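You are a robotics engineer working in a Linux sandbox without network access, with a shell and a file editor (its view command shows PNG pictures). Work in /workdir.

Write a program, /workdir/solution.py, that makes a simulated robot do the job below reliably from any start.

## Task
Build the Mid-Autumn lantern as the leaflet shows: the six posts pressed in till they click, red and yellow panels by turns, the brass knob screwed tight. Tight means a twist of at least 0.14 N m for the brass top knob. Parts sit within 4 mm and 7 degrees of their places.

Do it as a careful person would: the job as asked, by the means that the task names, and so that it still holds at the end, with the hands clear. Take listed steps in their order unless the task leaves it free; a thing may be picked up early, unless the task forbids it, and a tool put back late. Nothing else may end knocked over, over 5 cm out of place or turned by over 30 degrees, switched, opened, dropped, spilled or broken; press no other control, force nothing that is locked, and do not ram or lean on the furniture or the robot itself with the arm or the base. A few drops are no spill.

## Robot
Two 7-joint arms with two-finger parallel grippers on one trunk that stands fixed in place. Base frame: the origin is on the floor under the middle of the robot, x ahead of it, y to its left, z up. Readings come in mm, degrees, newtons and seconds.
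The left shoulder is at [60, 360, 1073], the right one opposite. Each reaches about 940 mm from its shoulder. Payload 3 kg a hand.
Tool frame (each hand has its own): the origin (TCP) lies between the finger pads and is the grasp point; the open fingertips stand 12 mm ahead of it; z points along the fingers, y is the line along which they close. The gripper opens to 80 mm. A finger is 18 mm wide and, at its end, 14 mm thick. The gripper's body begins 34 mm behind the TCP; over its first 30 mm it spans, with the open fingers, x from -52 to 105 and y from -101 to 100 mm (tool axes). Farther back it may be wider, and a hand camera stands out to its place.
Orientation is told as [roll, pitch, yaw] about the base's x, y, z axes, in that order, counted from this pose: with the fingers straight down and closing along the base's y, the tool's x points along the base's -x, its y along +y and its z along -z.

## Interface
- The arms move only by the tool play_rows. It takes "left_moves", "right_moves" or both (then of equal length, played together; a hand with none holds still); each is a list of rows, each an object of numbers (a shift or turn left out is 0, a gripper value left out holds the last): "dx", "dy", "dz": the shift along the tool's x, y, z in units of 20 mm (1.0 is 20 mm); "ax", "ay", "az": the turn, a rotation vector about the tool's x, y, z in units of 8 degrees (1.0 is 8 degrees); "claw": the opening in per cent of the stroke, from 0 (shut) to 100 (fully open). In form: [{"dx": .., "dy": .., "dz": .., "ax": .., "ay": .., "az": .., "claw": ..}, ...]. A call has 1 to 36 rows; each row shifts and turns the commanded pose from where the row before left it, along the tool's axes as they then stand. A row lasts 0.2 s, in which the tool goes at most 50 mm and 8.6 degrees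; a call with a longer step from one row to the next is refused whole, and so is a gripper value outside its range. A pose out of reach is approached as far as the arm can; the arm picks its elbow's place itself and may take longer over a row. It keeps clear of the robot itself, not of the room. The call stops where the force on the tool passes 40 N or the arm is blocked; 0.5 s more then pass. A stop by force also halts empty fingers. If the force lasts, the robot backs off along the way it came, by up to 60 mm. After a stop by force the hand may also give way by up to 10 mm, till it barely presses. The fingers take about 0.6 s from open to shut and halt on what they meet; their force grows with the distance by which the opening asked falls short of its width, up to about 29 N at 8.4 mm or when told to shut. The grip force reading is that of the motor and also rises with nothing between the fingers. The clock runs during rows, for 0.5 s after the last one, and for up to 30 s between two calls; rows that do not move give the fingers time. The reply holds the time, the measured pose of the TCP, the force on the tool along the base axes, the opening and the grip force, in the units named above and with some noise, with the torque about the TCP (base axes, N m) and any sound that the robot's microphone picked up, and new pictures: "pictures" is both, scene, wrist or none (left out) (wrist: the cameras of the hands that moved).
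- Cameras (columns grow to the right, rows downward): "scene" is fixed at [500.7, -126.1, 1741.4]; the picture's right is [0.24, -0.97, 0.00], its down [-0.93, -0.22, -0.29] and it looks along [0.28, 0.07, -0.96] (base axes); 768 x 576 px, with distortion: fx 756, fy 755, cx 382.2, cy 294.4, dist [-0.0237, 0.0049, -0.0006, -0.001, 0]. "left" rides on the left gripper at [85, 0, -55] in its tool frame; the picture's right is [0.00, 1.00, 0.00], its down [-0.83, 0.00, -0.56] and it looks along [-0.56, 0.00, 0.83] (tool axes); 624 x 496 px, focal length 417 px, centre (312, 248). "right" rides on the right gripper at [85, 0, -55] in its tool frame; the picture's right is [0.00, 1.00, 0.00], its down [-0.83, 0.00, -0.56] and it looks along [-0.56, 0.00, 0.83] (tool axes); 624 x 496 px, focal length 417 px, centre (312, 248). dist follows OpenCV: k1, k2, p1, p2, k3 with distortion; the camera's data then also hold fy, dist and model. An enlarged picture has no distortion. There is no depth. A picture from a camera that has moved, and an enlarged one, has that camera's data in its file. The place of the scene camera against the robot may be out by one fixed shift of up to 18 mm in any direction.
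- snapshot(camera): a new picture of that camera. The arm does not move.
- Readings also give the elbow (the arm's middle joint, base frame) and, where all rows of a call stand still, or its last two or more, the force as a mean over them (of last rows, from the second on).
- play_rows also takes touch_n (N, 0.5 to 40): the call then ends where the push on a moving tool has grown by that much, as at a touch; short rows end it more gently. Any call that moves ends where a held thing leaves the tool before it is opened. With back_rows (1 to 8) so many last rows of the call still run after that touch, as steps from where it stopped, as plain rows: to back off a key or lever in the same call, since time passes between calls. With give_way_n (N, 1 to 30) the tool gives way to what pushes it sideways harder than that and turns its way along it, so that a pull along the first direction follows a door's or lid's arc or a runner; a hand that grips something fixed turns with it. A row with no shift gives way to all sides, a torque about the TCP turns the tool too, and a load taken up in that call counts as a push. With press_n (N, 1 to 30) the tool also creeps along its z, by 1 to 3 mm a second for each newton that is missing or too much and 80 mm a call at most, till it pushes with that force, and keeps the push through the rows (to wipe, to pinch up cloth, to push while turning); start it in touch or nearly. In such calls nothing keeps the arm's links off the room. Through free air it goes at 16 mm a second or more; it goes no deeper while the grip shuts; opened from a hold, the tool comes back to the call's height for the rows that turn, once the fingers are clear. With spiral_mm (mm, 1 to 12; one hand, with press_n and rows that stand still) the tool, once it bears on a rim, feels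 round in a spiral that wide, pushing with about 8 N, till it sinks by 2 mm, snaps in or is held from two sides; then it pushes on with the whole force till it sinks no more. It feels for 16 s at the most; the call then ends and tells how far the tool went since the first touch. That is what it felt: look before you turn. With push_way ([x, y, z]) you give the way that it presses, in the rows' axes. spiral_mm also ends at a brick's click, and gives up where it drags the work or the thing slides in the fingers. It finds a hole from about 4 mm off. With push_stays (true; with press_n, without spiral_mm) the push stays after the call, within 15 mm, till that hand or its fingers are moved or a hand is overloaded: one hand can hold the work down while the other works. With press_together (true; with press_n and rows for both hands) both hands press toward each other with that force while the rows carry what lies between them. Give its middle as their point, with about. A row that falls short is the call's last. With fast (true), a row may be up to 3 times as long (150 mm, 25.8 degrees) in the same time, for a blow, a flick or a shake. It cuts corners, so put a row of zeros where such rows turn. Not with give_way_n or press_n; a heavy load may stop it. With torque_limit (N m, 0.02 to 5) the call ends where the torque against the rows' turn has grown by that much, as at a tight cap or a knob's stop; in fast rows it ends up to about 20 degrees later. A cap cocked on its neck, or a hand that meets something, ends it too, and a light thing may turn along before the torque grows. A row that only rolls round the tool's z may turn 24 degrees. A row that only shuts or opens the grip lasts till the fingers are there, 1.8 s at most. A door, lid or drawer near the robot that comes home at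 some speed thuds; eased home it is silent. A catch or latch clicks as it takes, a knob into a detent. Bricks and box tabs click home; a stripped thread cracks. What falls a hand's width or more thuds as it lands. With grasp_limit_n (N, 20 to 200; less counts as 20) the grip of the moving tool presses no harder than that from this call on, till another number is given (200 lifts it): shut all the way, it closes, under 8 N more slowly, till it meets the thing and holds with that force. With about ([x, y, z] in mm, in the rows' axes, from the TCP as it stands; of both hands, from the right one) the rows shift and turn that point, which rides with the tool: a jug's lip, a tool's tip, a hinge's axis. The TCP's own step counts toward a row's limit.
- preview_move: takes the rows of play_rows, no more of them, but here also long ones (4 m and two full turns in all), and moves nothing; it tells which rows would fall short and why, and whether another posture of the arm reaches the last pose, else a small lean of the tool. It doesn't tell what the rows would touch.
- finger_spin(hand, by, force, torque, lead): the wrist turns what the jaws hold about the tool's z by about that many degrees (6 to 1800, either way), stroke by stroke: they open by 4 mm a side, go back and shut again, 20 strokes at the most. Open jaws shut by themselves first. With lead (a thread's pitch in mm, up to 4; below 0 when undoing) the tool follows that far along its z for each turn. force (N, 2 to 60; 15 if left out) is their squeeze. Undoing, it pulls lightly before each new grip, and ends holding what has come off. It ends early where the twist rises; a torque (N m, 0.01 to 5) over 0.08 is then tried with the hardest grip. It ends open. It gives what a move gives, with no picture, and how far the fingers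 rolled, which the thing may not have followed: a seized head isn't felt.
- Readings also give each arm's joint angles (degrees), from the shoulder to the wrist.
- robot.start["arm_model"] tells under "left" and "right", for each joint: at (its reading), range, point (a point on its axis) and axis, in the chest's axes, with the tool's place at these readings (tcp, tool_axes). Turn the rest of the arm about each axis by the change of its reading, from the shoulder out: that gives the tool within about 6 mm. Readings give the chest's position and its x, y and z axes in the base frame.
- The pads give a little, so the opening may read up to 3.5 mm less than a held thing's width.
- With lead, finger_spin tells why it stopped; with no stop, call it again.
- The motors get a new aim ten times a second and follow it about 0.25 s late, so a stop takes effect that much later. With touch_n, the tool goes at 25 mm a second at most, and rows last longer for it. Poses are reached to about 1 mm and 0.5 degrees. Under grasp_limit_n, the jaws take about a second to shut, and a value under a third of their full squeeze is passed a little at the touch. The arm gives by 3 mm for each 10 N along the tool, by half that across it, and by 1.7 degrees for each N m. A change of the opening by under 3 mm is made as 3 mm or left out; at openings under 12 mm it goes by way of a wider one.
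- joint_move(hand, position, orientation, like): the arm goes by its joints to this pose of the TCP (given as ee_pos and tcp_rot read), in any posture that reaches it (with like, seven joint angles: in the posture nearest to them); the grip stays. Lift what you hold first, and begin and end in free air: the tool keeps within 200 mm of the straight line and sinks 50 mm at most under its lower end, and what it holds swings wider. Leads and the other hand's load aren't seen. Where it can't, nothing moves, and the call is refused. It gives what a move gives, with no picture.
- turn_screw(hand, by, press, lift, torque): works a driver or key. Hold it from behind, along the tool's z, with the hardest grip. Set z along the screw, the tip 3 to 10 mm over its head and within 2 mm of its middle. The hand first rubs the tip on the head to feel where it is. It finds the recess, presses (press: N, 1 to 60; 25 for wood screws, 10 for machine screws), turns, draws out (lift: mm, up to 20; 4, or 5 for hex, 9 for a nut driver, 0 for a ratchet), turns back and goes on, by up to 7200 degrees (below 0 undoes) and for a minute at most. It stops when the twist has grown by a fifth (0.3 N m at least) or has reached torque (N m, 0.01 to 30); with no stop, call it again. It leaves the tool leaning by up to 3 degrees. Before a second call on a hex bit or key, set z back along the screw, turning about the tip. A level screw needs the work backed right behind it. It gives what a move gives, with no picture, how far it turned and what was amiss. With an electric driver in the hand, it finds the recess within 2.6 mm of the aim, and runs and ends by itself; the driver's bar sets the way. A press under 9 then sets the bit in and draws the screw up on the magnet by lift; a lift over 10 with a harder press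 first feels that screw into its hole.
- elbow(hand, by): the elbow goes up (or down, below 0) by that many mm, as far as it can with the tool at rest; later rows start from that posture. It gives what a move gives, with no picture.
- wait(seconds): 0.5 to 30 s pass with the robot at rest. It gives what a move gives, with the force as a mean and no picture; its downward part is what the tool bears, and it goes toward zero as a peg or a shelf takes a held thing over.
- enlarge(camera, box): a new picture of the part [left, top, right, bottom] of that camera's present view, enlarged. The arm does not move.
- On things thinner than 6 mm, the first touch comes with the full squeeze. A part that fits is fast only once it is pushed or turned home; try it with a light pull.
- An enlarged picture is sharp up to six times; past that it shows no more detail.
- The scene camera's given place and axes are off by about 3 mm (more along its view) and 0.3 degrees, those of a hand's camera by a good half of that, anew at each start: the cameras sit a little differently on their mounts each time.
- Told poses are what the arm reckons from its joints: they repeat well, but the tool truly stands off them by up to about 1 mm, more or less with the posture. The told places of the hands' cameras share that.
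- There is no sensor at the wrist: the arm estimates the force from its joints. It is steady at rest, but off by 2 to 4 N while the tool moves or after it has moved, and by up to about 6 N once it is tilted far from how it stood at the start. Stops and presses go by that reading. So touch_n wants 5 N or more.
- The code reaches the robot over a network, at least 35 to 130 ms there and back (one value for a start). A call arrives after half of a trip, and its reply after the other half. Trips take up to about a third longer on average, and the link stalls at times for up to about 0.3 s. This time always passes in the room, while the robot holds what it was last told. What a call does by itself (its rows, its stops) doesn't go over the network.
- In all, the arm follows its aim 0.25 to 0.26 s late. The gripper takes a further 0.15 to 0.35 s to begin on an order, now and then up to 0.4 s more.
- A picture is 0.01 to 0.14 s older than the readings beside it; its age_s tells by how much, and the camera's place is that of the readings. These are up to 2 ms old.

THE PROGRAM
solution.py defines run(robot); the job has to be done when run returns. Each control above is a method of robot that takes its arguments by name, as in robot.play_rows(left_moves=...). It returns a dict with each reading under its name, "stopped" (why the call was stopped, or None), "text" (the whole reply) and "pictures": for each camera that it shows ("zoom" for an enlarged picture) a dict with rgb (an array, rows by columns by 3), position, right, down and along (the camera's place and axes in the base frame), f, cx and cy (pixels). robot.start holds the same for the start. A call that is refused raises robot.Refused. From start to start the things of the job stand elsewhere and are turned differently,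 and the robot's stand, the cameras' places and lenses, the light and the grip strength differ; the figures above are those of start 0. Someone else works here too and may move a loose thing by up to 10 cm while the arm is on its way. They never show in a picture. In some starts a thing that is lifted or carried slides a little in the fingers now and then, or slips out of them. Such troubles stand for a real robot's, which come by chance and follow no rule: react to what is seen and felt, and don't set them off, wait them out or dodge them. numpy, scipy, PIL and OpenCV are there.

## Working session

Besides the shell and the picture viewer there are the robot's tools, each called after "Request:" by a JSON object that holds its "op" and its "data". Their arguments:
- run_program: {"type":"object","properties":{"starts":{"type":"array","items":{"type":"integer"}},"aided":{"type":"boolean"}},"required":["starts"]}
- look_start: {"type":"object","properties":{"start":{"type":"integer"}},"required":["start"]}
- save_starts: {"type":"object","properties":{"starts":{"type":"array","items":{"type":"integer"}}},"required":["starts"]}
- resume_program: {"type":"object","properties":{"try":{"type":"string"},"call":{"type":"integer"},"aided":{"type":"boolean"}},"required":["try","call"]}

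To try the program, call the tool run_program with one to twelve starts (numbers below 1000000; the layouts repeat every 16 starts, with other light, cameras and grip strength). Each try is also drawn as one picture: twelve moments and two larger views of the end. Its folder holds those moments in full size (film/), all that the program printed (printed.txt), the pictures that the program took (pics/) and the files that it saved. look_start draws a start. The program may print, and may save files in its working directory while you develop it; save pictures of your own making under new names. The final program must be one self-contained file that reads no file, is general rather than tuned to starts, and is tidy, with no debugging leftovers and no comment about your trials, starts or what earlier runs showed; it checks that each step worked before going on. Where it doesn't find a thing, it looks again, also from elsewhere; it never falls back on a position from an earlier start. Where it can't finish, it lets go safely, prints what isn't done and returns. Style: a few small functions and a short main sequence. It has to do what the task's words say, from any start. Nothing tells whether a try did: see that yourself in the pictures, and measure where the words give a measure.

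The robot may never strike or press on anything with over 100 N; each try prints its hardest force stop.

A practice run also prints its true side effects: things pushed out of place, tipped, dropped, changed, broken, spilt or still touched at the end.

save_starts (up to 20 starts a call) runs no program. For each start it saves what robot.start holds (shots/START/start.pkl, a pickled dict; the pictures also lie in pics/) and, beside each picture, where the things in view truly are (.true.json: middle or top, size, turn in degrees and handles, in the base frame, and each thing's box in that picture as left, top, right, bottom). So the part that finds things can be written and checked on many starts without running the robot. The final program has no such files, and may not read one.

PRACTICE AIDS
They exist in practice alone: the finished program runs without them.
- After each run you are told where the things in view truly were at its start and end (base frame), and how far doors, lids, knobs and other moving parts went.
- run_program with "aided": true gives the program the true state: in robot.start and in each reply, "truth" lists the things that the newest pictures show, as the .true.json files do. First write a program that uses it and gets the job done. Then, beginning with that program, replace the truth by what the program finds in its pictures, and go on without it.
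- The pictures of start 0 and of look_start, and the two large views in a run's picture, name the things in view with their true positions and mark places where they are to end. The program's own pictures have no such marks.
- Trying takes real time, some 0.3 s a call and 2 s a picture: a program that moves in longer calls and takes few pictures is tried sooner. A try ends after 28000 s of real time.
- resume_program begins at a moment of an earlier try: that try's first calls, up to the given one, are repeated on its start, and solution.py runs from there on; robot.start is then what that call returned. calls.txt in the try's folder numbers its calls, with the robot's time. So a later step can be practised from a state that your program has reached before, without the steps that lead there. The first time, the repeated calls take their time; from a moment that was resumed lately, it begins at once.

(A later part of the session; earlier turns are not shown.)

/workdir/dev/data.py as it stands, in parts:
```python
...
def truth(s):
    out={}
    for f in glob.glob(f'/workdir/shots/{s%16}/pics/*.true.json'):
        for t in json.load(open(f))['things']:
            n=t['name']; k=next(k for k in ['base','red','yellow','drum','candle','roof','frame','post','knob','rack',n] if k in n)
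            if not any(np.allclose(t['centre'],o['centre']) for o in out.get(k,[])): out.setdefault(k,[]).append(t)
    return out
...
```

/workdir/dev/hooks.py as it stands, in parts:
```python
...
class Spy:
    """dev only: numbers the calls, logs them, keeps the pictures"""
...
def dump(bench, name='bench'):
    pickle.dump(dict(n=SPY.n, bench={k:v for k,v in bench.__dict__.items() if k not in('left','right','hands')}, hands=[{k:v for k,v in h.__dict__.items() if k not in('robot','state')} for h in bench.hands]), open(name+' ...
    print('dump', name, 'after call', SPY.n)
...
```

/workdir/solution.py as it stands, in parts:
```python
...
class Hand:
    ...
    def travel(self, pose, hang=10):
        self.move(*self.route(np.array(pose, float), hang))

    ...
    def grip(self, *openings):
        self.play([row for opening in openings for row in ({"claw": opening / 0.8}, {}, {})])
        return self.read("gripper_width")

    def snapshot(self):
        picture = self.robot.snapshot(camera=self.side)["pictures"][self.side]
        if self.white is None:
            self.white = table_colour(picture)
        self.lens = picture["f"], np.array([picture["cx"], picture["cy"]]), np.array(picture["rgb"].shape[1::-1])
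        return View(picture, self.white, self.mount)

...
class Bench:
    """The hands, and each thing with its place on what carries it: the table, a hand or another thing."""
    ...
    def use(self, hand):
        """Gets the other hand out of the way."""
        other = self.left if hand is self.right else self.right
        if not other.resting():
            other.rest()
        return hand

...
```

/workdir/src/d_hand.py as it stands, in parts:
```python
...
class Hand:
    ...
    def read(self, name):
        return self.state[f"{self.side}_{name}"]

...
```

```bash
cd /workdir && cat src/f_carry.py src/g_lantern.py; cat dev/hooks.py dev/x3.py dev/x5.py dev/load.py dev/build.py dev/views.py
```

```text
# ---------------------------------------------------------------- picking up and putting down

class Hold(namedtuple("Hold", "x z yaw pitch width spare")):
    """The pose of a hand on a thing, the width between the pads, and how much wider they open."""

    @property
    def matrix(self):
        return tool((self.x, 0, self.z, self.yaw, self.pitch))

    @property
    def hang(self):
        """How far the thing hangs below the hand on the way; the base is never lifted high."""
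        return self.z if self.z < 150 else 0


# name: (turn after which it looks the same, holds). A lean lets the hand pass the rod, or reach farther.
HOLDS = {
    "candle": (15, [Hold(0, 79, 0, pitch, 16, 20) for pitch in (45, 55)]),
    "drum": (15, [Hold(0, 84, 0, pitch, 15, 20) for pitch in (45, 55)]),
    "base": (360, [Hold(0, 190, yaw, pitch, 4.7, 25) for pitch in (20, -20, 35, -35) for yaw in range(0, 360, 20)]),
    "post": (15, [Hold(0, 111, 0, pitch, 12, 14) for pitch in (0, 12, -12, 22, -22, 30, -30)]),
    "panel": (180, [Hold(9.5, 117.5, 0, 30, 3.2, 8), Hold(12, 117.5, 0, 25, 3.2, 8)]),
    "frame": (60, [Hold(34, 13.5, 0, 0, 6.2, 14)]),
    "roof": (15, [Hold(0, 43 + abs(pitch) / 10, 0, pitch, 25, 20) for pitch in (0, 12, -12, 22, -22)]),
    "knob": (15, [Hold(0, 16, 0, 0, 21, 16)]),
    "lying knob": (360, [Hold(0, 14.5 + abs(pitch) / 10, yaw + skew, pitch, 21 + abs(skew) / 5, 14)
                         for yaw in (0, 180) for skew in (0, 15, -15, 30, -30) for pitch in (0, 20, -20)]),
}
Plan = namedtuple("Plan", "hand hold start end")


def clearance(pose, opening, cloud):
    """The least distance from the hand to the points and to the table."""
    boxes = hand_boxes(opening)
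    local = apply(inv(tool(pose)), cloud[np.hypot(*(cloud[:, :2] - pose[:2]).T) < 220])[:, None]
    outside = np.maximum(boxes[:, 0] - local, local - boxes[:, 1])
    gaps = norm(np.maximum(outside, 0), axis=2) + np.minimum(outside.max(2), 0)
    up = tool(pose)[2, :3]
    lowest = pose[2] + np.minimum(boxes[6:, 0] * up, boxes[6:, 1] * up).sum(1).min()
    return min(gaps.min(initial=99), lowest - TABLE)


def ways(hand, hold, places, cloud):
    """The poses, with their merit, in which the hand has this hold on a thing at these places; the best first."""
    found = []
    for at in places:
        pose = hand.pose_of(at @ hold.matrix)
        ease = min(hand.ease(pose), hand.ease(at_height(pose, CLEAR + hold.hang)))
        if ease > 0:
            found.append((min(clearance(pose, hold.width + hold.spare, cloud), ease / 2, 10) + min(ease, 120) / 100, pose))
    return sorted([way for way in found if way[0] > 1.5], key=lambda way: -way[0])


def plan(bench, name, goals, holds=None):
    """Chooses a hand, its hold, and its poses where the thing is and at one of the goals."""
    period, usual = HOLDS[kind(name)]
    turns = [place(yaw=turn) for turn in range(0, 360, period)]
    cloud, options = bench.cloud(name), []
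    for hand, hold in itertools.product(bench.hands, holds or usual):
        starts = ways(hand, hold, [bench.where(name) @ turn for turn in turns], cloud)
        ends = ways(hand, hold, [goal @ turn for goal in goals for turn in turns], cloud) if starts else []
        if ends:
            cost = abs(hold.pitch) / 10 + hold.width / 2 + 1.5 * hand.resting() + 5 * (not hand.mount.any())
            merit = min(starts[0][0], ends[0][0]) - cost
            options.append((merit, hand, hold, starts, ends))
    for merit, hand, hold, *both in sorted(options, key=lambda option: -option[0])[:12]:
        poses = [next((pose for _, pose in found[:4] if bench.use(hand).reaches(pose, hold.hang)), None) for found in both]
        if all(pose is not None for pose in poses):
            print("plan", name, hand.side, tuple(hold), [round(f[0][0], 1) for f in both], *poses)
            return Plan(hand, hold, *poses)
    raise Trouble("there is no way to carry it")


def check_grip(hand, hold):
    if not hold.width * 0.6 - 1 < hand.read("gripper_width") < hold.width + 4:
        raise Trouble("it is not between the fingers")


def pick(bench, name, route):
    """Looks at the thing from above, and grips it."""
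    hand, hold, pose, _ = route
    bench.use(hand).travel(at_height(pose, CLEAR + 10))
    bench.note(name, tool(pose) @ inv(hold.matrix), bench.things[name][0])
    if kind(name) in EDGES:
        at, agree = measure(bench, hand, name)
        if agree < 0.35:
            raise Trouble("it is not where it was")
        pose = hand.pose_of(at @ hold.matrix)
    hand.grip(hold.width + hold.spare)
    hand.move(raised(pose, 32))
    if hand.lower(pose, 25) > 2.5:
        raise Trouble("the fingers met something on the way down")
    print("picked", name, hand.grip(0))
    check_grip(hand, hold)
    bench.things[name] = hand.side, inv(hold.matrix)


def let_go(bench, name, route, at, carrier=None):
    width = route.hand.read("gripper_width")
    route.hand.grip(width + 3.4, width + route.hold.spare)  # the first gap is too narrow to topple in
    bench.note(name, at, carrier)
    route.hand.move(at_height(route.hand.pose, CLEAR + 10))


def carry(bench, name, route):
    """Takes a thing to another place on the table."""
    hand, hold, _, end = route
    pick(bench, name, route)
    hand.travel(raised(end, 20), hold.hang + 20)
    check_grip(hand, hold)
    if hand.lower(raised(end, -0.5)) > 6:
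        raise Trouble("it met something on the way down")
    let_go(bench, name, route, tool(end) @ inv(hold.matrix))


def free_spots(cloud, radius, wish):
    """Places on the table that are so far from all the points, the nearest to the wish first."""
    spots = grid(np.arange(TABLE_EDGE + min(radius, 80) + 10, 850, 10), np.arange(-500, 450, 10), TABLE)
    spots = spots[KDTree(cloud[:, :2]).query(spots[:, :2])[0] > radius]
    return spots[np.argsort(norm(spots[:, :2] - wish, axis=1))]


# ---------------------------------------------------------------- the steps of the leaflet

# name: heights above its seat at which it first meets the lantern, and at which it is let go
ENTRIES = {"candle": (187, 25), "drum": (167, 5), "post": (12, 0), "panel": (12, -0.7),
           "frame": (67, 0), "roof": (53, 0), "knob": (11, 0)}
NUDGES = (0, 0), (0, 0), (0.8, 0), (-0.8, 0), (0, 0.7), (0, -0.7)


def steer(bench, hand, name, goal, entry):
    """Brings the held thing just over its entry, steering by the measured pose. Gives the pose for the goal."""
    grasp = bench.things[name][1]
    pose = hand.pose_of(goal @ inv(grasp))
    pose[:3] += (goal - tool(pose) @ grasp)[:3, 3]
    hand.move(np.r_[pose[:2], hand.pose[2], pose[3:]])
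    for height in (18, 12, 7, 2.5):
        if hand.lower(raised(pose, entry + height), 25 if height == 18 else 3) > 3:
            break
        error = (goal - bench.where(name))[:2, 3]
        print("   steer", height, error @ goal[:2, :2])
        pose[:2] += error * (1 if height == 18 else 0.7)
    return pose


def seat_part(bench, name, route, carrier, seat):
    """Lines the held thing up with its seat by eye and lowers it there by feel."""
    hand, hold, _, end = route
    entry, release = ENTRIES[kind(name)]
    for nudge in NUDGES:
        hand.move(at_height(end, max(875, end[2] - hold.z + entry + 25) + hold.z))
        check_grip(hand, hold)
        at, agree = measure(bench, hand, name)
        print("   in hand", (hold.matrix @ inv(hand.measured()) @ at)[:3, 3], agree)
        if agree > 0.5:
            bench.note(name, at, hand.side)
        at, agree = measure(bench, hand, carrier)
        if agree > 0.5:
            bench.note(carrier, at, bench.things[carrier][0])
        pose = steer(bench, hand, name, bench.where(carrier) @ seat @ place(*nudge), entry)
        short = hand.lower(raised(pose, max(release, entry - 8)), 3)
        if short < 2 and name != 'knob':
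            short = hand.lower(raised(pose, release), 5 if entry < 100 else 12)
        print("   short", short, hand.read("wrist_force"))
        if short < (10 if name == "knob" else 3):
            return
    raise Trouble("it does not go into its place")


def press_home(hand):
    hand.heard, depth = "", 0
    while "snap" not in hand.heard and depth < 32 and hand.read("wrist_force")[2] < 31:
        step = 4 if depth else 8
        hand.push(step)
        depth += step
    print("   pressed", depth, hand.read("wrist_force"), hand.heard)
    hand.push(hand.pose[2] - hand.measured()[2, 3])
    if "snap" not in hand.heard:
        raise Trouble("it did not click")


def install(bench, name, seat, carrier="base", finish=None):
    """Takes a part and sets it at its seat on the carrier."""
    route = plan(bench, name, [bench.where(carrier) @ seat @ place(z=ENTRIES[kind(name)][1])])
    seat = inv(bench.where(carrier)) @ tool(raised(route.end, -ENTRIES[kind(name)][1])) @ inv(route.hold.matrix)
    pick(bench, name, route)
    route.hand.move(raised(route.hand.pose, 25), pace=15)
    route.hand.travel(at_height(route.end, CLEAR + route.hold.hang), route.hold.hang)
    seat_part(bench, name, route, carrier, seat)
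    if finish:
        finish(route.hand)
    let_go(bench, name, route, bench.where(carrier) @ seat, carrier)
    at, agree = measure(bench, route.hand, carrier)
    if agree > 0.5:
        bench.note(carrier, at, bench.things[carrier][0])
    at, agree = measure(bench, route.hand, name)
    print("   sits", (inv(bench.where(name)) @ at)[:3, 3], agree)
    return route


FLIP = Hold(4, 16.5, 0, 46, 21, 14)


def lay_knob_in_the_open(bench):
    """Lays the knob where, and the way that, a leaning hand can take it."""
    cloud = bench.cloud("lying knob")
    spot = free_spots(cloud, 115, bench.where("base")[:2, 3] + (20, 250))[0]
    goals = [place(*spot, yaw) for yaw in range(0, 360, 30)]
    merit = lambda goal: max([way[0] for hand in bench.hands for way in ways(hand, FLIP, [goal], cloud)], default=0)
    carry(bench, "lying knob", plan(bench, "lying knob", sorted(goals, key=merit)[-3:]))


def stand_knob(bench):
    """Takes the knob with the hand leaning one way, and sets it down with the hand leaning the other."""
    for last in (False, False, True):
        find_knob(bench, bench.left if bench.where("lying knob")[1, 3] > 0 else bench.right)
        spot = bench.where("lying knob")[:3, 3]
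        goals = [place(*spot + (0, 0, 3), yaw, 16) @ inv(LYING) for yaw in range(0, 360, 30)]
        try:
            route = plan(bench, "lying knob", goals, [FLIP])
            break
        except Trouble:
            if last:
                raise
            lay_knob_in_the_open(bench)
    carry(bench, "lying knob", route)
    del bench.things["lying knob"]
    bench.note("knob", place(*spot))


def screw_tight(hand):
    for _ in range(3):
        hand.state = hand.robot.finger_spin(hand=hand.side, by=1800, force=15, torque=0.19, lead=1)
        print(hand.state["text"])
        hand.resync()
        if hand.state["stopped"]:
            break
import pickle, time
from PIL import Image
np.set_printoptions(precision=2, suppress=True, linewidth=200, legacy='1.25')
class Spy:
    """dev only: numbers the calls, logs them, keeps the pictures"""
    def __init__(s, robot, first=0): s.r, s.start, s.Refused, s.n = robot, robot.start, robot.Refused, first; s.log=open('log.txt','w'); globals()['SPY']=s
    def __getattr__(s, name):
        def call(**k):
            t=time.time(); r = getattr(s.r, name)(**k); s.n += 1
            h = 'left' if 'left_moves' in k or 'left' in (k.get('hand'), k.get('camera')) else 'right'
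            opts = {a: b for a, b in k.items() if 'moves' not in a}
            if name in ('snapshot','enlarge'):
                for p in r['pictures'].values(): p['n']=s.n
                line=str([a for a in r if a not in('pictures','text')])+str(r.get(h+'_ee_pos',''))
            elif name=='preview_move': line=r['text'][:150].replace('\n',' ')
            else: line = f"t{r['time']} {r[h+'_ee_pos']} {r[h+'_tcp_rot']} F{r[h+'_wrist_force']} w{r[h+'_gripper_width']} g{r[h+'_gripper_force']} q{r[h+'_joint angles']} {(r['stopped'] or '')[:110]} {r.get('heard','')}"
            s.log.write(f"{s.n} {h[0]} {name} {len(k.get(h+'_moves',[]))} {opts} {line} [{time.time()-t:.1f}s]\n"); s.log.flush(); s.last=r
            return r
        return call
_View = View
class View(_View):
    def __init__(s, picture, white, mount):
        super().__init__(picture, white, mount); s.raw = picture['rgb']; s.n = picture.get('n',0)
        pickle.dump((dict(picture, rgb=cv2.imencode('.png',picture['rgb'])[1]), white, mount.copy()), open(f'v{s.n:04d}.pkl', 'wb'))
_fit = fit
def fit(views, model, at, *a, **k):
    out, agree = _fit(views, model, at, *a, **k)
    for v in views:
        im = v.raw.copy(); px, _, sc = outline(v, model, out)
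        for u in px[sc > 0]: cv2.circle(im, tuple(int(c) for c in np.clip(u,-99,9999) * 16), 20, (0, 255, 255), -1, cv2.LINE_AA, 4)
        cv2.putText(im, f'{v.n} {agree:.2f}', (5, 490), 0, 0.8, (255, 255, 255), 2)
        Image.fromarray(im).save(f'f{v.n:04d}.jpg', quality=88)
    SPY.log.write(f'   fit {[v.n for v in views]} {out[:3,3]} rpy{Rotation.from_matrix(out[:3,:3]).as_euler("xyz",degrees=True)} moved{out[:3,3]-at[:3,3]} agree {agree:.2f}\n')
    return out, agree
def dump(bench, name='bench'):
    pickle.dump(dict(n=SPY.n, bench={k:v for k,v in bench.__dict__.items() if k not in('left','right','hands')}, hands=[{k:v for k,v in h.__dict__.items() if k not in('robot','state')} for h in bench.hands]), open(name+'.pkl','wb'))
    print('dump', name, 'after call', SPY.n)
def restore(robot, d):
    bench = Bench(Spy(robot, d['n'])); bench.__dict__.update(d['bench'])
    for h, s in zip(bench.hands, d['hands']): h.__dict__.update(s)
    return bench
def thread(bench,name,z):
    hand,hold,src,dst=plan(bench,name,[bench.where('base')@place(z=42)],[bench.left])
    pick(bench,name,hand,hold,src)
    hand.travel(at_height(dst,CLEAR+hold[2]),hold[2])
    at,ag=measure(bench,hand,name,IN_HAND,3); 
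    base,ag=measure(bench,hand,'base',ON_TABLE); bench.note('base',base)
    dst[:3]=apply(base,(0,0,hold[2]+42))
    hand.move(at_height(dst,924+hold[2]+6))
    print(hand.slide(raised(hand.pose,-25),touch_n=7), hand.pose)
    print(hand.slide(dst,pace=15), hand.pose)
    let_go(bench,hand,name); bench.things[name]='base',place(z=z)
    at,ag=measure(bench,hand,name,(3,3,5,0,0,0),4); base,ag=measure(bench,hand,'base',ON_TABLE); bench.note('base',base); print(name,'sits at',(np.linalg.inv(base)@at)[:3,3])
def park(bench,name,spots,hands,yaws=(0,)):
    for spot in list(spots)[:60:6]:
        try: hand,hold,src,dst=plan(bench,name,[place(*spot,y) for y in yaws],hands); break
        except Trouble as e: print(e,spot)
    pick(bench,name,hand,hold,src)
    if name=='base': hand.move(raised(hand.pose,15)); hand.move(raised(dst,15),pace=20)
    else: hand.travel(raised(dst,20),hang=30)
    print(hand.slide(raised(dst,-0.5),touch_n=7))
    let_go(bench,hand,name)
def run(robot):
    bench=Bench(Spy(robot))
    views=find_all(bench)
    calibrate(bench,bench.left,'frame')
    thread(bench,'candle',17); thread(bench,'drum',37)
    dump(bench,'b1')
    site=next(free_spots(bench,views,83,(650,-40),('frame','lying knob','base'))); print('site',site)
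    keep=ring(88,0,100)+site
    park(bench,'frame',free_spots(bench,views,78,(640,230),('frame',),np.vstack([keep,site])),[bench.left])
    find_knob(bench,bench.right)
    park(bench,'lying knob',free_spots(bench,views,25,(620,130),('lying knob',),np.vstack([keep,ring(50,0,50)+site,site])),bench.hands,range(0,360,45))
    dump(bench,'b2')
    park(bench,'base',[site],[bench.right],[heading(bench.where('base')[:,0])])
    calibrate(bench,bench.right,'base')
    dump(bench,'b3')
def run(robot):
    bench=restore(robot,pickle.load(open('/workdir/runs/020_start0/b8.pkl','rb')))
    bench.things['roof']='base',place(z=151)
    bench.note('lying knob',place(676,-94,720))
    h=bench.use(bench.right); p=np.array([680,-95,720+22+12,98,0.])
    h.travel(raised(p,30)); h.grip(0); print(h.lower(raised(p,-3),3)); h.push(1.5)
    h.play(h.rows([h.pose+(45,0,0,0,0)],3)); h.pose=h.pose+(45,0,0,0,0); h.aim=tool(h.pose); h.move(raised(h.pose,200)); h.grip(80)
    bench.note('lying knob',place(700,-94,720))
    try:
        stand_knob(bench)
        dump(bench,'b9')
        def fin(hand):
            dump(bench,'b10'); screw_tight(hand)
        install(bench,'knob',place(z=42),'roof',fin)
    except Trouble as t: print('TROUBLE',t)
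import glob,sys
sys.path.insert(0,'/workdir/dev')
from data import *
from PIL import Image
for f in sorted(glob.glob('/workdir/src/[a-y]_*.py')): exec(compile(open(f).read(),f,'exec'))
def dots(view,rgb,P,col=(0,255,255),r=1):
    for u in view.pixels(np.array(P,float)): cv2.circle(rgb,tuple(int(a) for a in np.clip(u,-99,9999)*16),int(r*16),col,-1,cv2.LINE_AA,4)
def sheet(ims,name,cols=3,sc=.8):
    ims=[cv2.resize(i,(int(624*sc),int(496*sc)),interpolation=cv2.INTER_AREA) for i in ims]
    while len(ims)%cols: ims.append(ims[0]*0)
    Image.fromarray(np.vstack([np.hstack(ims[i:i+cols]) for i in range(0,len(ims),cols)])).save(name)
def view(run,n,mount=None):
    p,w,m=pickle.load(open(glob.glob(f'/workdir/runs/{run}*/v{n:04d}.pkl')[0],'rb')); p['rgb']=cv2.imdecode(p['rgb'],1)
    v=View(p,w,m if mount is None else mount); v.raw=p['rgb']; return v
def overlay(v,model,M):
    im=v.raw.copy(); px,n,s=outline(v,model,M)
    for u in px[s>0]: cv2.circle(im,tuple(int(a) for a in np.clip(u,-99,9999)*16),20,(0,255,255),-1,cv2.LINE_AA,4)
    return im
def rpy(M): return Rotation.from_matrix(M[:3,:3]).as_euler('xyz',degrees=True)
np.set_printoptions(precision=2, suppress=True, linewidth=200)
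def surv_views(s):
    sv=survey(s); w={}
    out=[]
    for i,(h,p) in enumerate(sv):
        k=i//2; w.setdefault(k,table_colour(p)); v=View(p,w[k],np.zeros(6)); v.raw=p['rgb']; out.append(v)
    return out
class FakeRobot:
    start={f'{s}_{k}':v for s,y in(('left',450),('right',-450)) for k,v in(('ee_pos',[480,y,1080]),('tcp_rot',[0,0,0]),('gripper_width',80))}
# build.py [main file] : concatenates src/[a-y]_*.py (+ dev hooks and an experiment's main) into solution.py
import sys,glob
text=''.join(open(f).read() for f in sorted(glob.glob('/workdir/src/[a-y]_*.py')))
for f in sys.argv[1:]: text+='\n'+open(f).read()
open('/workdir/solution.py','w').write(text); compile(text,'solution.py','exec'); print(text.count('\n'),'lines')
# views.py run cols scale n1 n2 ... : montage of saved views (fit overlay if any)
exec(open('/workdir/dev/load.py').read())
import os
run=sys.argv[1]; ims=[]
for n in map(int,sys.argv[4:]):
    f=glob.glob(f'/workdir/runs/{run}*/f{n:04d}.jpg')
    im=np.array(Image.open(f[0])) if f else view(run,n).raw.copy()
    if not f: cv2.putText(im,str(n),(5,490),0,.8,(255,255,255),2)
    ims.append(im)
sheet(ims,'/workdir/tmp/m.png',int(sys.argv[2]),float(sys.argv[3]))
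```

View /workdir/start0/pics/000_scene.png

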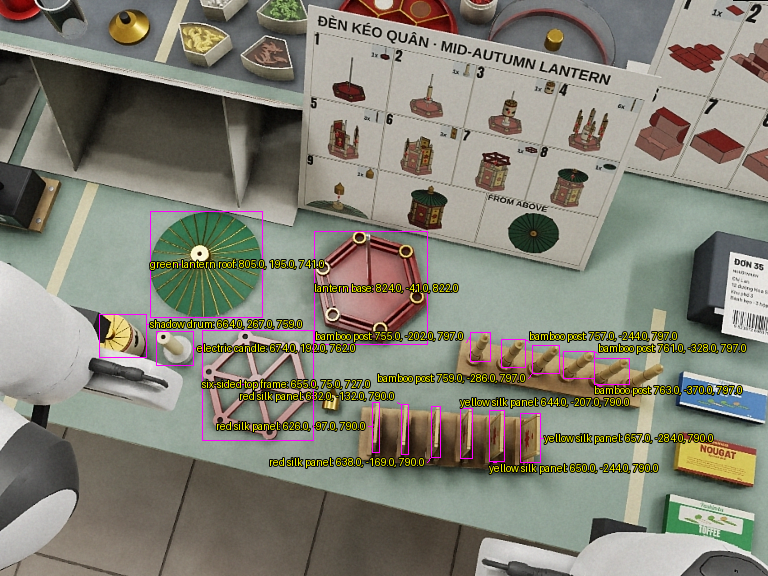

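```bash
cd /workdir && cat dev/data.py && ls shots/0 shots/0/pics && python -c "
import json
d=json.load(open('shots/0/pics/000_scene.true.json'))
print(json.dumps(d)[:3500])
"; nproc; free -g
```

```text
import json,pickle,numpy as np,glob
def truth(s):
    out={}
    for f in glob.glob(f'/workdir/shots/{s%16}/pics/*.true.json'):
        for t in json.load(open(f))['things']:
            n=t['name']; k=next(k for k in ['base','red','yellow','drum','candle','roof','frame','post','knob','rack',n] if k in n)
            if not any(np.allclose(t['centre'],o['centre']) for o in out.get(k,[])): out.setdefault(k,[]).append(t)
    return out
def survey(s):
    return pickle.load(open(sorted(glob.glob(f'/workdir/runs/*_start{s}/survey.pkl'))[-1],'rb'))
def proj(p,P):
    q=(np.array(P,float)-p['position'])@np.array([p['right'],p['down'],p['along']]).T
    return np.array([p['cx'],p['cy']])+p['f']*q[...,:2]/q[...,2:]
shots/0:
pics
start.pkl

shots/0/pics:
000_left.json
000_left.png
000_left.true.json
000_right.json
000_right.png
000_right.true.json
000_scene.json
000_scene.png
000_scene.true.json
{"time_s": 0.0, "things": [{"name": "lantern base", "centre": [824.0, -41.0, 822.0], "size": [166.0, 144.0, 204.0], "yaw": -94.0, "tilt": 0, "foot_top_z": [720.0, 924.0], "box": [314, 231, 427, 344]}, {"name": "red silk panel", "centre": [626.0, -97.0, 790.0], "size": [48.0, 4.0, 116.0], "yaw": 9.0, "tilt": 1, "foot_top_z": [732.0, 848.0], "box": [372, 402, 379, 452]}, {"name": "yellow silk panel", "centre": [644.0, -207.0, 790.0], "size": [48.0, 4.0, 116.0], "yaw": 9.0, "tilt": 1, "foot_top_z": [732.0, 848.0], "box": [460, 408, 472, 458]}, {"name": "red silk panel", "centre": [632.0, -132.0, 790.0], "size": [48.0, 4.0, 116.0], "yaw": 9.0, "tilt": 1, "foot_top_z": [732.0, 848.0], "box":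 [401, 404, 408, 454]}, {"name": "shadow drum", "centre": [664.0, 267.0, 759.0], "size": [54.0, 54.0, 79.0], "yaw": 13.0, "tilt": 0, "foot_top_z": [720.0, 799.0], "box": [99, 314, 146, 357]}, {"name": "yellow silk panel", "centre": [650.0, -244.0, 790.0], "size": [48.0, 4.0, 116.0], "yaw": 9.0, "tilt": 1, "foot_top_z": [732.0, 848.0], "box": [489, 410, 504, 461]}, {"name": "red silk panel", "centre": [638.0, -169.0, 790.0], "size": [48.0, 4.0, 116.0], "yaw": 9.0, "tilt": 1, "foot_top_z": [732.0, 848.0], "box": [431, 406, 440, 457]}, {"name": "yellow silk panel", "centre": [657.0, -284.0, 790.0], "size": [48.0, 4.0, 116.0], "yaw": 9.0, "tilt": 1, "foot_top_z": [732.0, 848.0], "box": [520, 413, 540, 462]}, {"name": "green lantern roof", "centre": [805.0, 195.0, 741.0], "size": [158.0, 158.0, 42.0], "yaw": -90.0, "tilt": 0, "foot_top_z": [720.0, 762.0], "box": [150, 211, 262, 317]}, {"name": "electric candle", "centre": [674.0, 192.0, 762.0], "size": [38.0, 38.0, 84.0], "yaw": 8.0, "tilt": 0, "foot_top_z": [720.0, 804.0], "box": [156, 331, 193, 365]}, {"name": "six-sided top frame", "centre": [655.0, 75.0, 727.0], "size": [155.0, 134.0, 14.0], "yaw": -90.0, "tilt": 0, "foot_top_z": [720.0, 734.0], "box": [202, 330, 313, 440]}, {"name": "bamboo post", "centre": [755.0, -202.0, 797.0], "size": [12.0, 12.0, 131.0], "yaw": 3.0, "tilt": 0, "foot_top_z": [732.0, 863.0], "box": [470, 332, 490, 361]}, {"name": "bamboo post", "centre": [757.0, -244.0, 797.0], "size": [12.0, 12.0, 131.0], "yaw": 3.0, "tilt": 0, "foot_top_z": [732.0, 863.0], "box": [501, 339, 525, 367]}, {"name": "bamboo post", "centre": [759.0, -286.0, 797.0], "size": [12.0, 12.0, 131.0], "yaw": 3.0, "tilt": 0, "foot_top_z": [732.0, 863.0], "box": [532, 345, 559, 373]}, {"name": "bamboo post", "centre": [761.0, -328.0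, 797.0], "size": [12.0, 12.0, 131.0], "yaw": 3.0, "tilt": 0, "foot_top_z": [732.0, 863.0], "box": [563, 351, 594, 378]}, {"name": "bamboo post", "centre": [763.0, -370.0, 797.0], "size": [12.0, 12.0, 131.0], "yaw": 3.0, "tilt": 0, "foot_top_z": [732.0, 863.0], "box": [594, 358, 629, 384]}]}
2
               total        used        free      shared  buff/cache   available
Mem:               3           0           3           0           0           3
Swap:              0           0           0
```

```bash
cd /workdir && python -c "
exec(open('dev/load.py').read())
for s in range(16):
    t=truth(s)
    print(s,{k:(len(v) if len(v)>1 else (v[0]['centre'][:2],v[0]['yaw'])) for k,v in t.items()})
"; ls runs/007_start0 runs/022_start0; tail -30 runs/022_start0/printed.txt
```

```text
0 {'base': ([824.0, -41.0], -94.0), 'red': 3, 'yellow': 3, 'drum': ([664.0, 267.0], 13.0), 'roof': ([805.0, 195.0], -90.0), 'candle': ([674.0, 192.0], 8.0), 'frame': ([655.0, 75.0], -90.0), 'post': 5}
1 {'base': ([814.0, -40.0], -92.0), 'red': 3, 'yellow': 3, 'drum': ([609.0, 240.0], 25.0), 'roof': ([805.0, 195.0], -90.0), 'candle': ([686.0, 281.0], 160.0), 'frame': ([632.0, 75.0], -88.0), 'post': 5}
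2 {'base': ([812.0, -80.0], -90.0), 'red': 3, 'yellow': 3, 'drum': ([757.0, 324.0], -176.0), 'roof': ([805.0, 145.0], -90.0), 'candle': ([680.0, 253.0], -50.0), 'frame': ([616.0, 107.0], -159.0), 'post': 5}
3 {'base': ([817.0, -45.0], -87.0), 'red': 3, 'yellow': 3, 'drum': ([672.0, 384.0], 96.0), 'roof': ([805.0, 195.0], -90.0), 'candle': ([596.0, 238.0], -6.0), 'frame': ([640.0, 90.0], -80.0), 'post': 5}
4 {'base': ([815.0, -23.0], -92.0), 'red': 3, 'yellow': 3, 'drum': ([655.0, 227.0], -7.0), 'roof': ([805.0, 195.0], -90.0), 'candle': ([783.0, 384.0], -22.0), 'frame': ([628.0, 50.0], 6.0), 'post': 5}
5 {'base': ([802.0, 35.0], -86.0), 'red': 3, 'yellow': 3, 'drum': ([747.0, 374.0], -13.0), 'roof': ([805.0, 245.0], -90.0), 'candle': ([632.0, 411.0], -35.0), 'frame': ([635.0, 139.0], 92.0), 'post': 5}
6 {'base': ([818.0, -138.0], -92.0), 'red': 3, 'yellow': 3, 'drum': ([612.0, 216.0], 99.0), 'roof': ([805.0, 95.0], -90.0), 'candle': ([618.0, 82.0], 127.0), 'frame': ([652.0, -44.0], -90.0), 'post': 5}
7 {'base': ([822.0, -95.0], -85.0), 'red': 3, 'yellow': 3, 'drum': ([718.0, 284.0], 148.0), 'roof': ([805.0, 145.0], -90.0), 'candle': ([586.0, 184.0], 128.0), 'frame': ([631.0, 47.0], -86.0), 'post': 5}
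8 {'base': ([821.0, -21.0], -85.0), 'red': 3, 'yellow': 3, 'drum': ([741.0, 347.0], 46.0), 'roof': ([790.0, 192.0], -83.0), 'candle': ([617.0, 229.0], 157.0), 'frame': ([610.0, 50.0], 93.0), 'post': 5}
9 {'base': ([820.0, -20.0], -89.0), 'red': 3, 'yellow': 3, 'drum': ([639.0, 410.0], 101.0), 'roof': ([805.0, 195.0], -90.0), 'candle': ([693.0, 316.0], 148.0), 'frame': ([655.0, 75.0], -90.0), 'post': 5}
10 {'base': ([822.0, -39.0], -91.0), 'red': 3, 'yellow': 3, 'drum': ([714.0, 381.0], -73.0), 'roof': ([805.0, 195.0], -90.0), 'candle': ([624.0, 165.0], 69.0), 'frame': ([643.0, 35.0], -82.0), 'post': 5}
11 {'base': ([816.0, -74.0], -90.0), 'red': 3, 'yellow': 3, 'drum': ([666.0, 279.0], 52.0), 'roof': ([805.0, 145.0], -90.0), 'candle': ([662.0, 142.0], -82.0), 'frame': ([652.0, 19.0], -88.0), 'post': 5}
12 {'base': ([797.0, 20.0], -89.0), 'red': 3, 'yellow': 3, 'drum': ([628.0, 359.0], 5.0), 'roof': ([805.0, 245.0], -90.0), 'candle': ([784.0, 406.0], 96.0), 'frame': ([626.0, 141.0], -97.0), 'post': 5}
13 {'base': ([819.0, -35.0], -88.0), 'red': 3, 'yellow': 3, 'drum': ([723.0, 336.0], 1.0), 'roof': ([805.0, 195.0], -90.0), 'candle': ([668.0, 238.0], -3.0), 'frame': ([637.0, 107.0], -98.0), 'post': 5}
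14 {'base': ([802.0, -133.0], -77.0), 'red': 3, 'yellow': 3, 'drum': ([717.0, 260.0], -53.0), 'roof': ([794.0, 113.0], -89.0), 'candle': ([603.0, 127.0], -150.0), 'frame': ([617.0, -48.0], 86.0), 'post': 5}
15 {'base': ([792.0, -46.0], -85.0), 'red': 3, 'yellow': 3, 'drum': ([701.0, 400.0], 46.0), 'roof': ([805.0, 195.0], -90.0), 'candle': ([593.0, 334.0], -112.0), 'frame': ([608.0, 165.0], -165.0), 'post': 5}
runs/007_start0:
calls.txt
film
film.png
pics
printed.txt
solution.py
survey.pkl

runs/022_start0:
calls.txt
film
film.png
log.txt
pics
printed.txt
solution.py
v0562.pkl
2.3999999999999773
knob [691.9 -93.4] -89.40000000000005 1.0
TROUBLE there is no way to carry it
```

```bash
cd /workdir && tail -25 runs/007_start0/solution.py; cat > dev/x7.py <<'EOF'
def run(robot):
    bench=Bench(Spy(robot)); out=[]
    for hand,y in ((bench.right,-330),(bench.right,-90),(bench.left,50),(bench.left,290)):
        bench.use(hand).travel([600,y,1085,0,10]); hand.grip(80)
        out.append((hand.side,robot.snapshot(camera=hand.side)['pictures'][hand.side]))
    pickle.dump(out,open('survey.pkl','wb'))
EOF
python dev/build.py dev/hooks.py dev/x7.py
```

```text
        d['state']={k:v for k,v in s.last.items() if 'ee_pos' in k or 'tcp_rot' in k or 'width' in k}
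        json.dump(d,open(name+'.json','w'))
    def snap(s,c,name):
        r=s.r.snapshot(camera=c); s.save(r['pictures'][c],name,r); s.__dict__['pic_'+c]=r['pictures'][c]; return r['pictures'][c]
    def cam(s,h):
        if h=='scene':
            c=s.r.start['pictures']['scene']; return c['position'],np.array([c['right'],c['down'],c['along']]),c['f'],c['cx'],c['cy']
        p,R=s.pose(h)
        M=np.array([[0,1,0],[-.8268,0,-.5625],[-.5625,0,.8268]])
        return p+R@[85,0,-55],M@R.T,416.7,312,248
    def zoom(s,h,P,half,name):
        c,M,f,cx,cy=s.cam(h); q=M@(np.array(P)-c); u,v=cx+f*q[0]/q[2],cy+f*q[1]/q[2]; r=f*half/q[2]
        W,H=(768,576) if h=='scene' else (624,496)
        box=[max(0,u-r*W/H),max(0,v-r),min(W,u+r*W/H),min(H,v+r)]
        try:
            r=s.r.enlarge(camera=h,box=[int(x) for x in box]); s.save(r['pictures']['zoom'],name,r)
        except s.r.Refused as e: print(name,'refused',e)
def run(robot):
    b=B(robot); out=[]
    b.go('right',[480,-450,1080],[0,0,0],show=False)
    for h,y in [('left',50),('left',290),('left',None),('right',-90),('right',-330)]:
        if y is None: b.go('left',[480,450,1080],[0,0,0],show=False); continue
        b.go(h,[600,y,1085],[0,10,0],show=False); b.play(h,[{}]*2)
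        out.append((h,robot.snapshot(camera=h)['pictures'][h]))
    pickle.dump(out,open('survey.pkl','wb'))
933 lines
```

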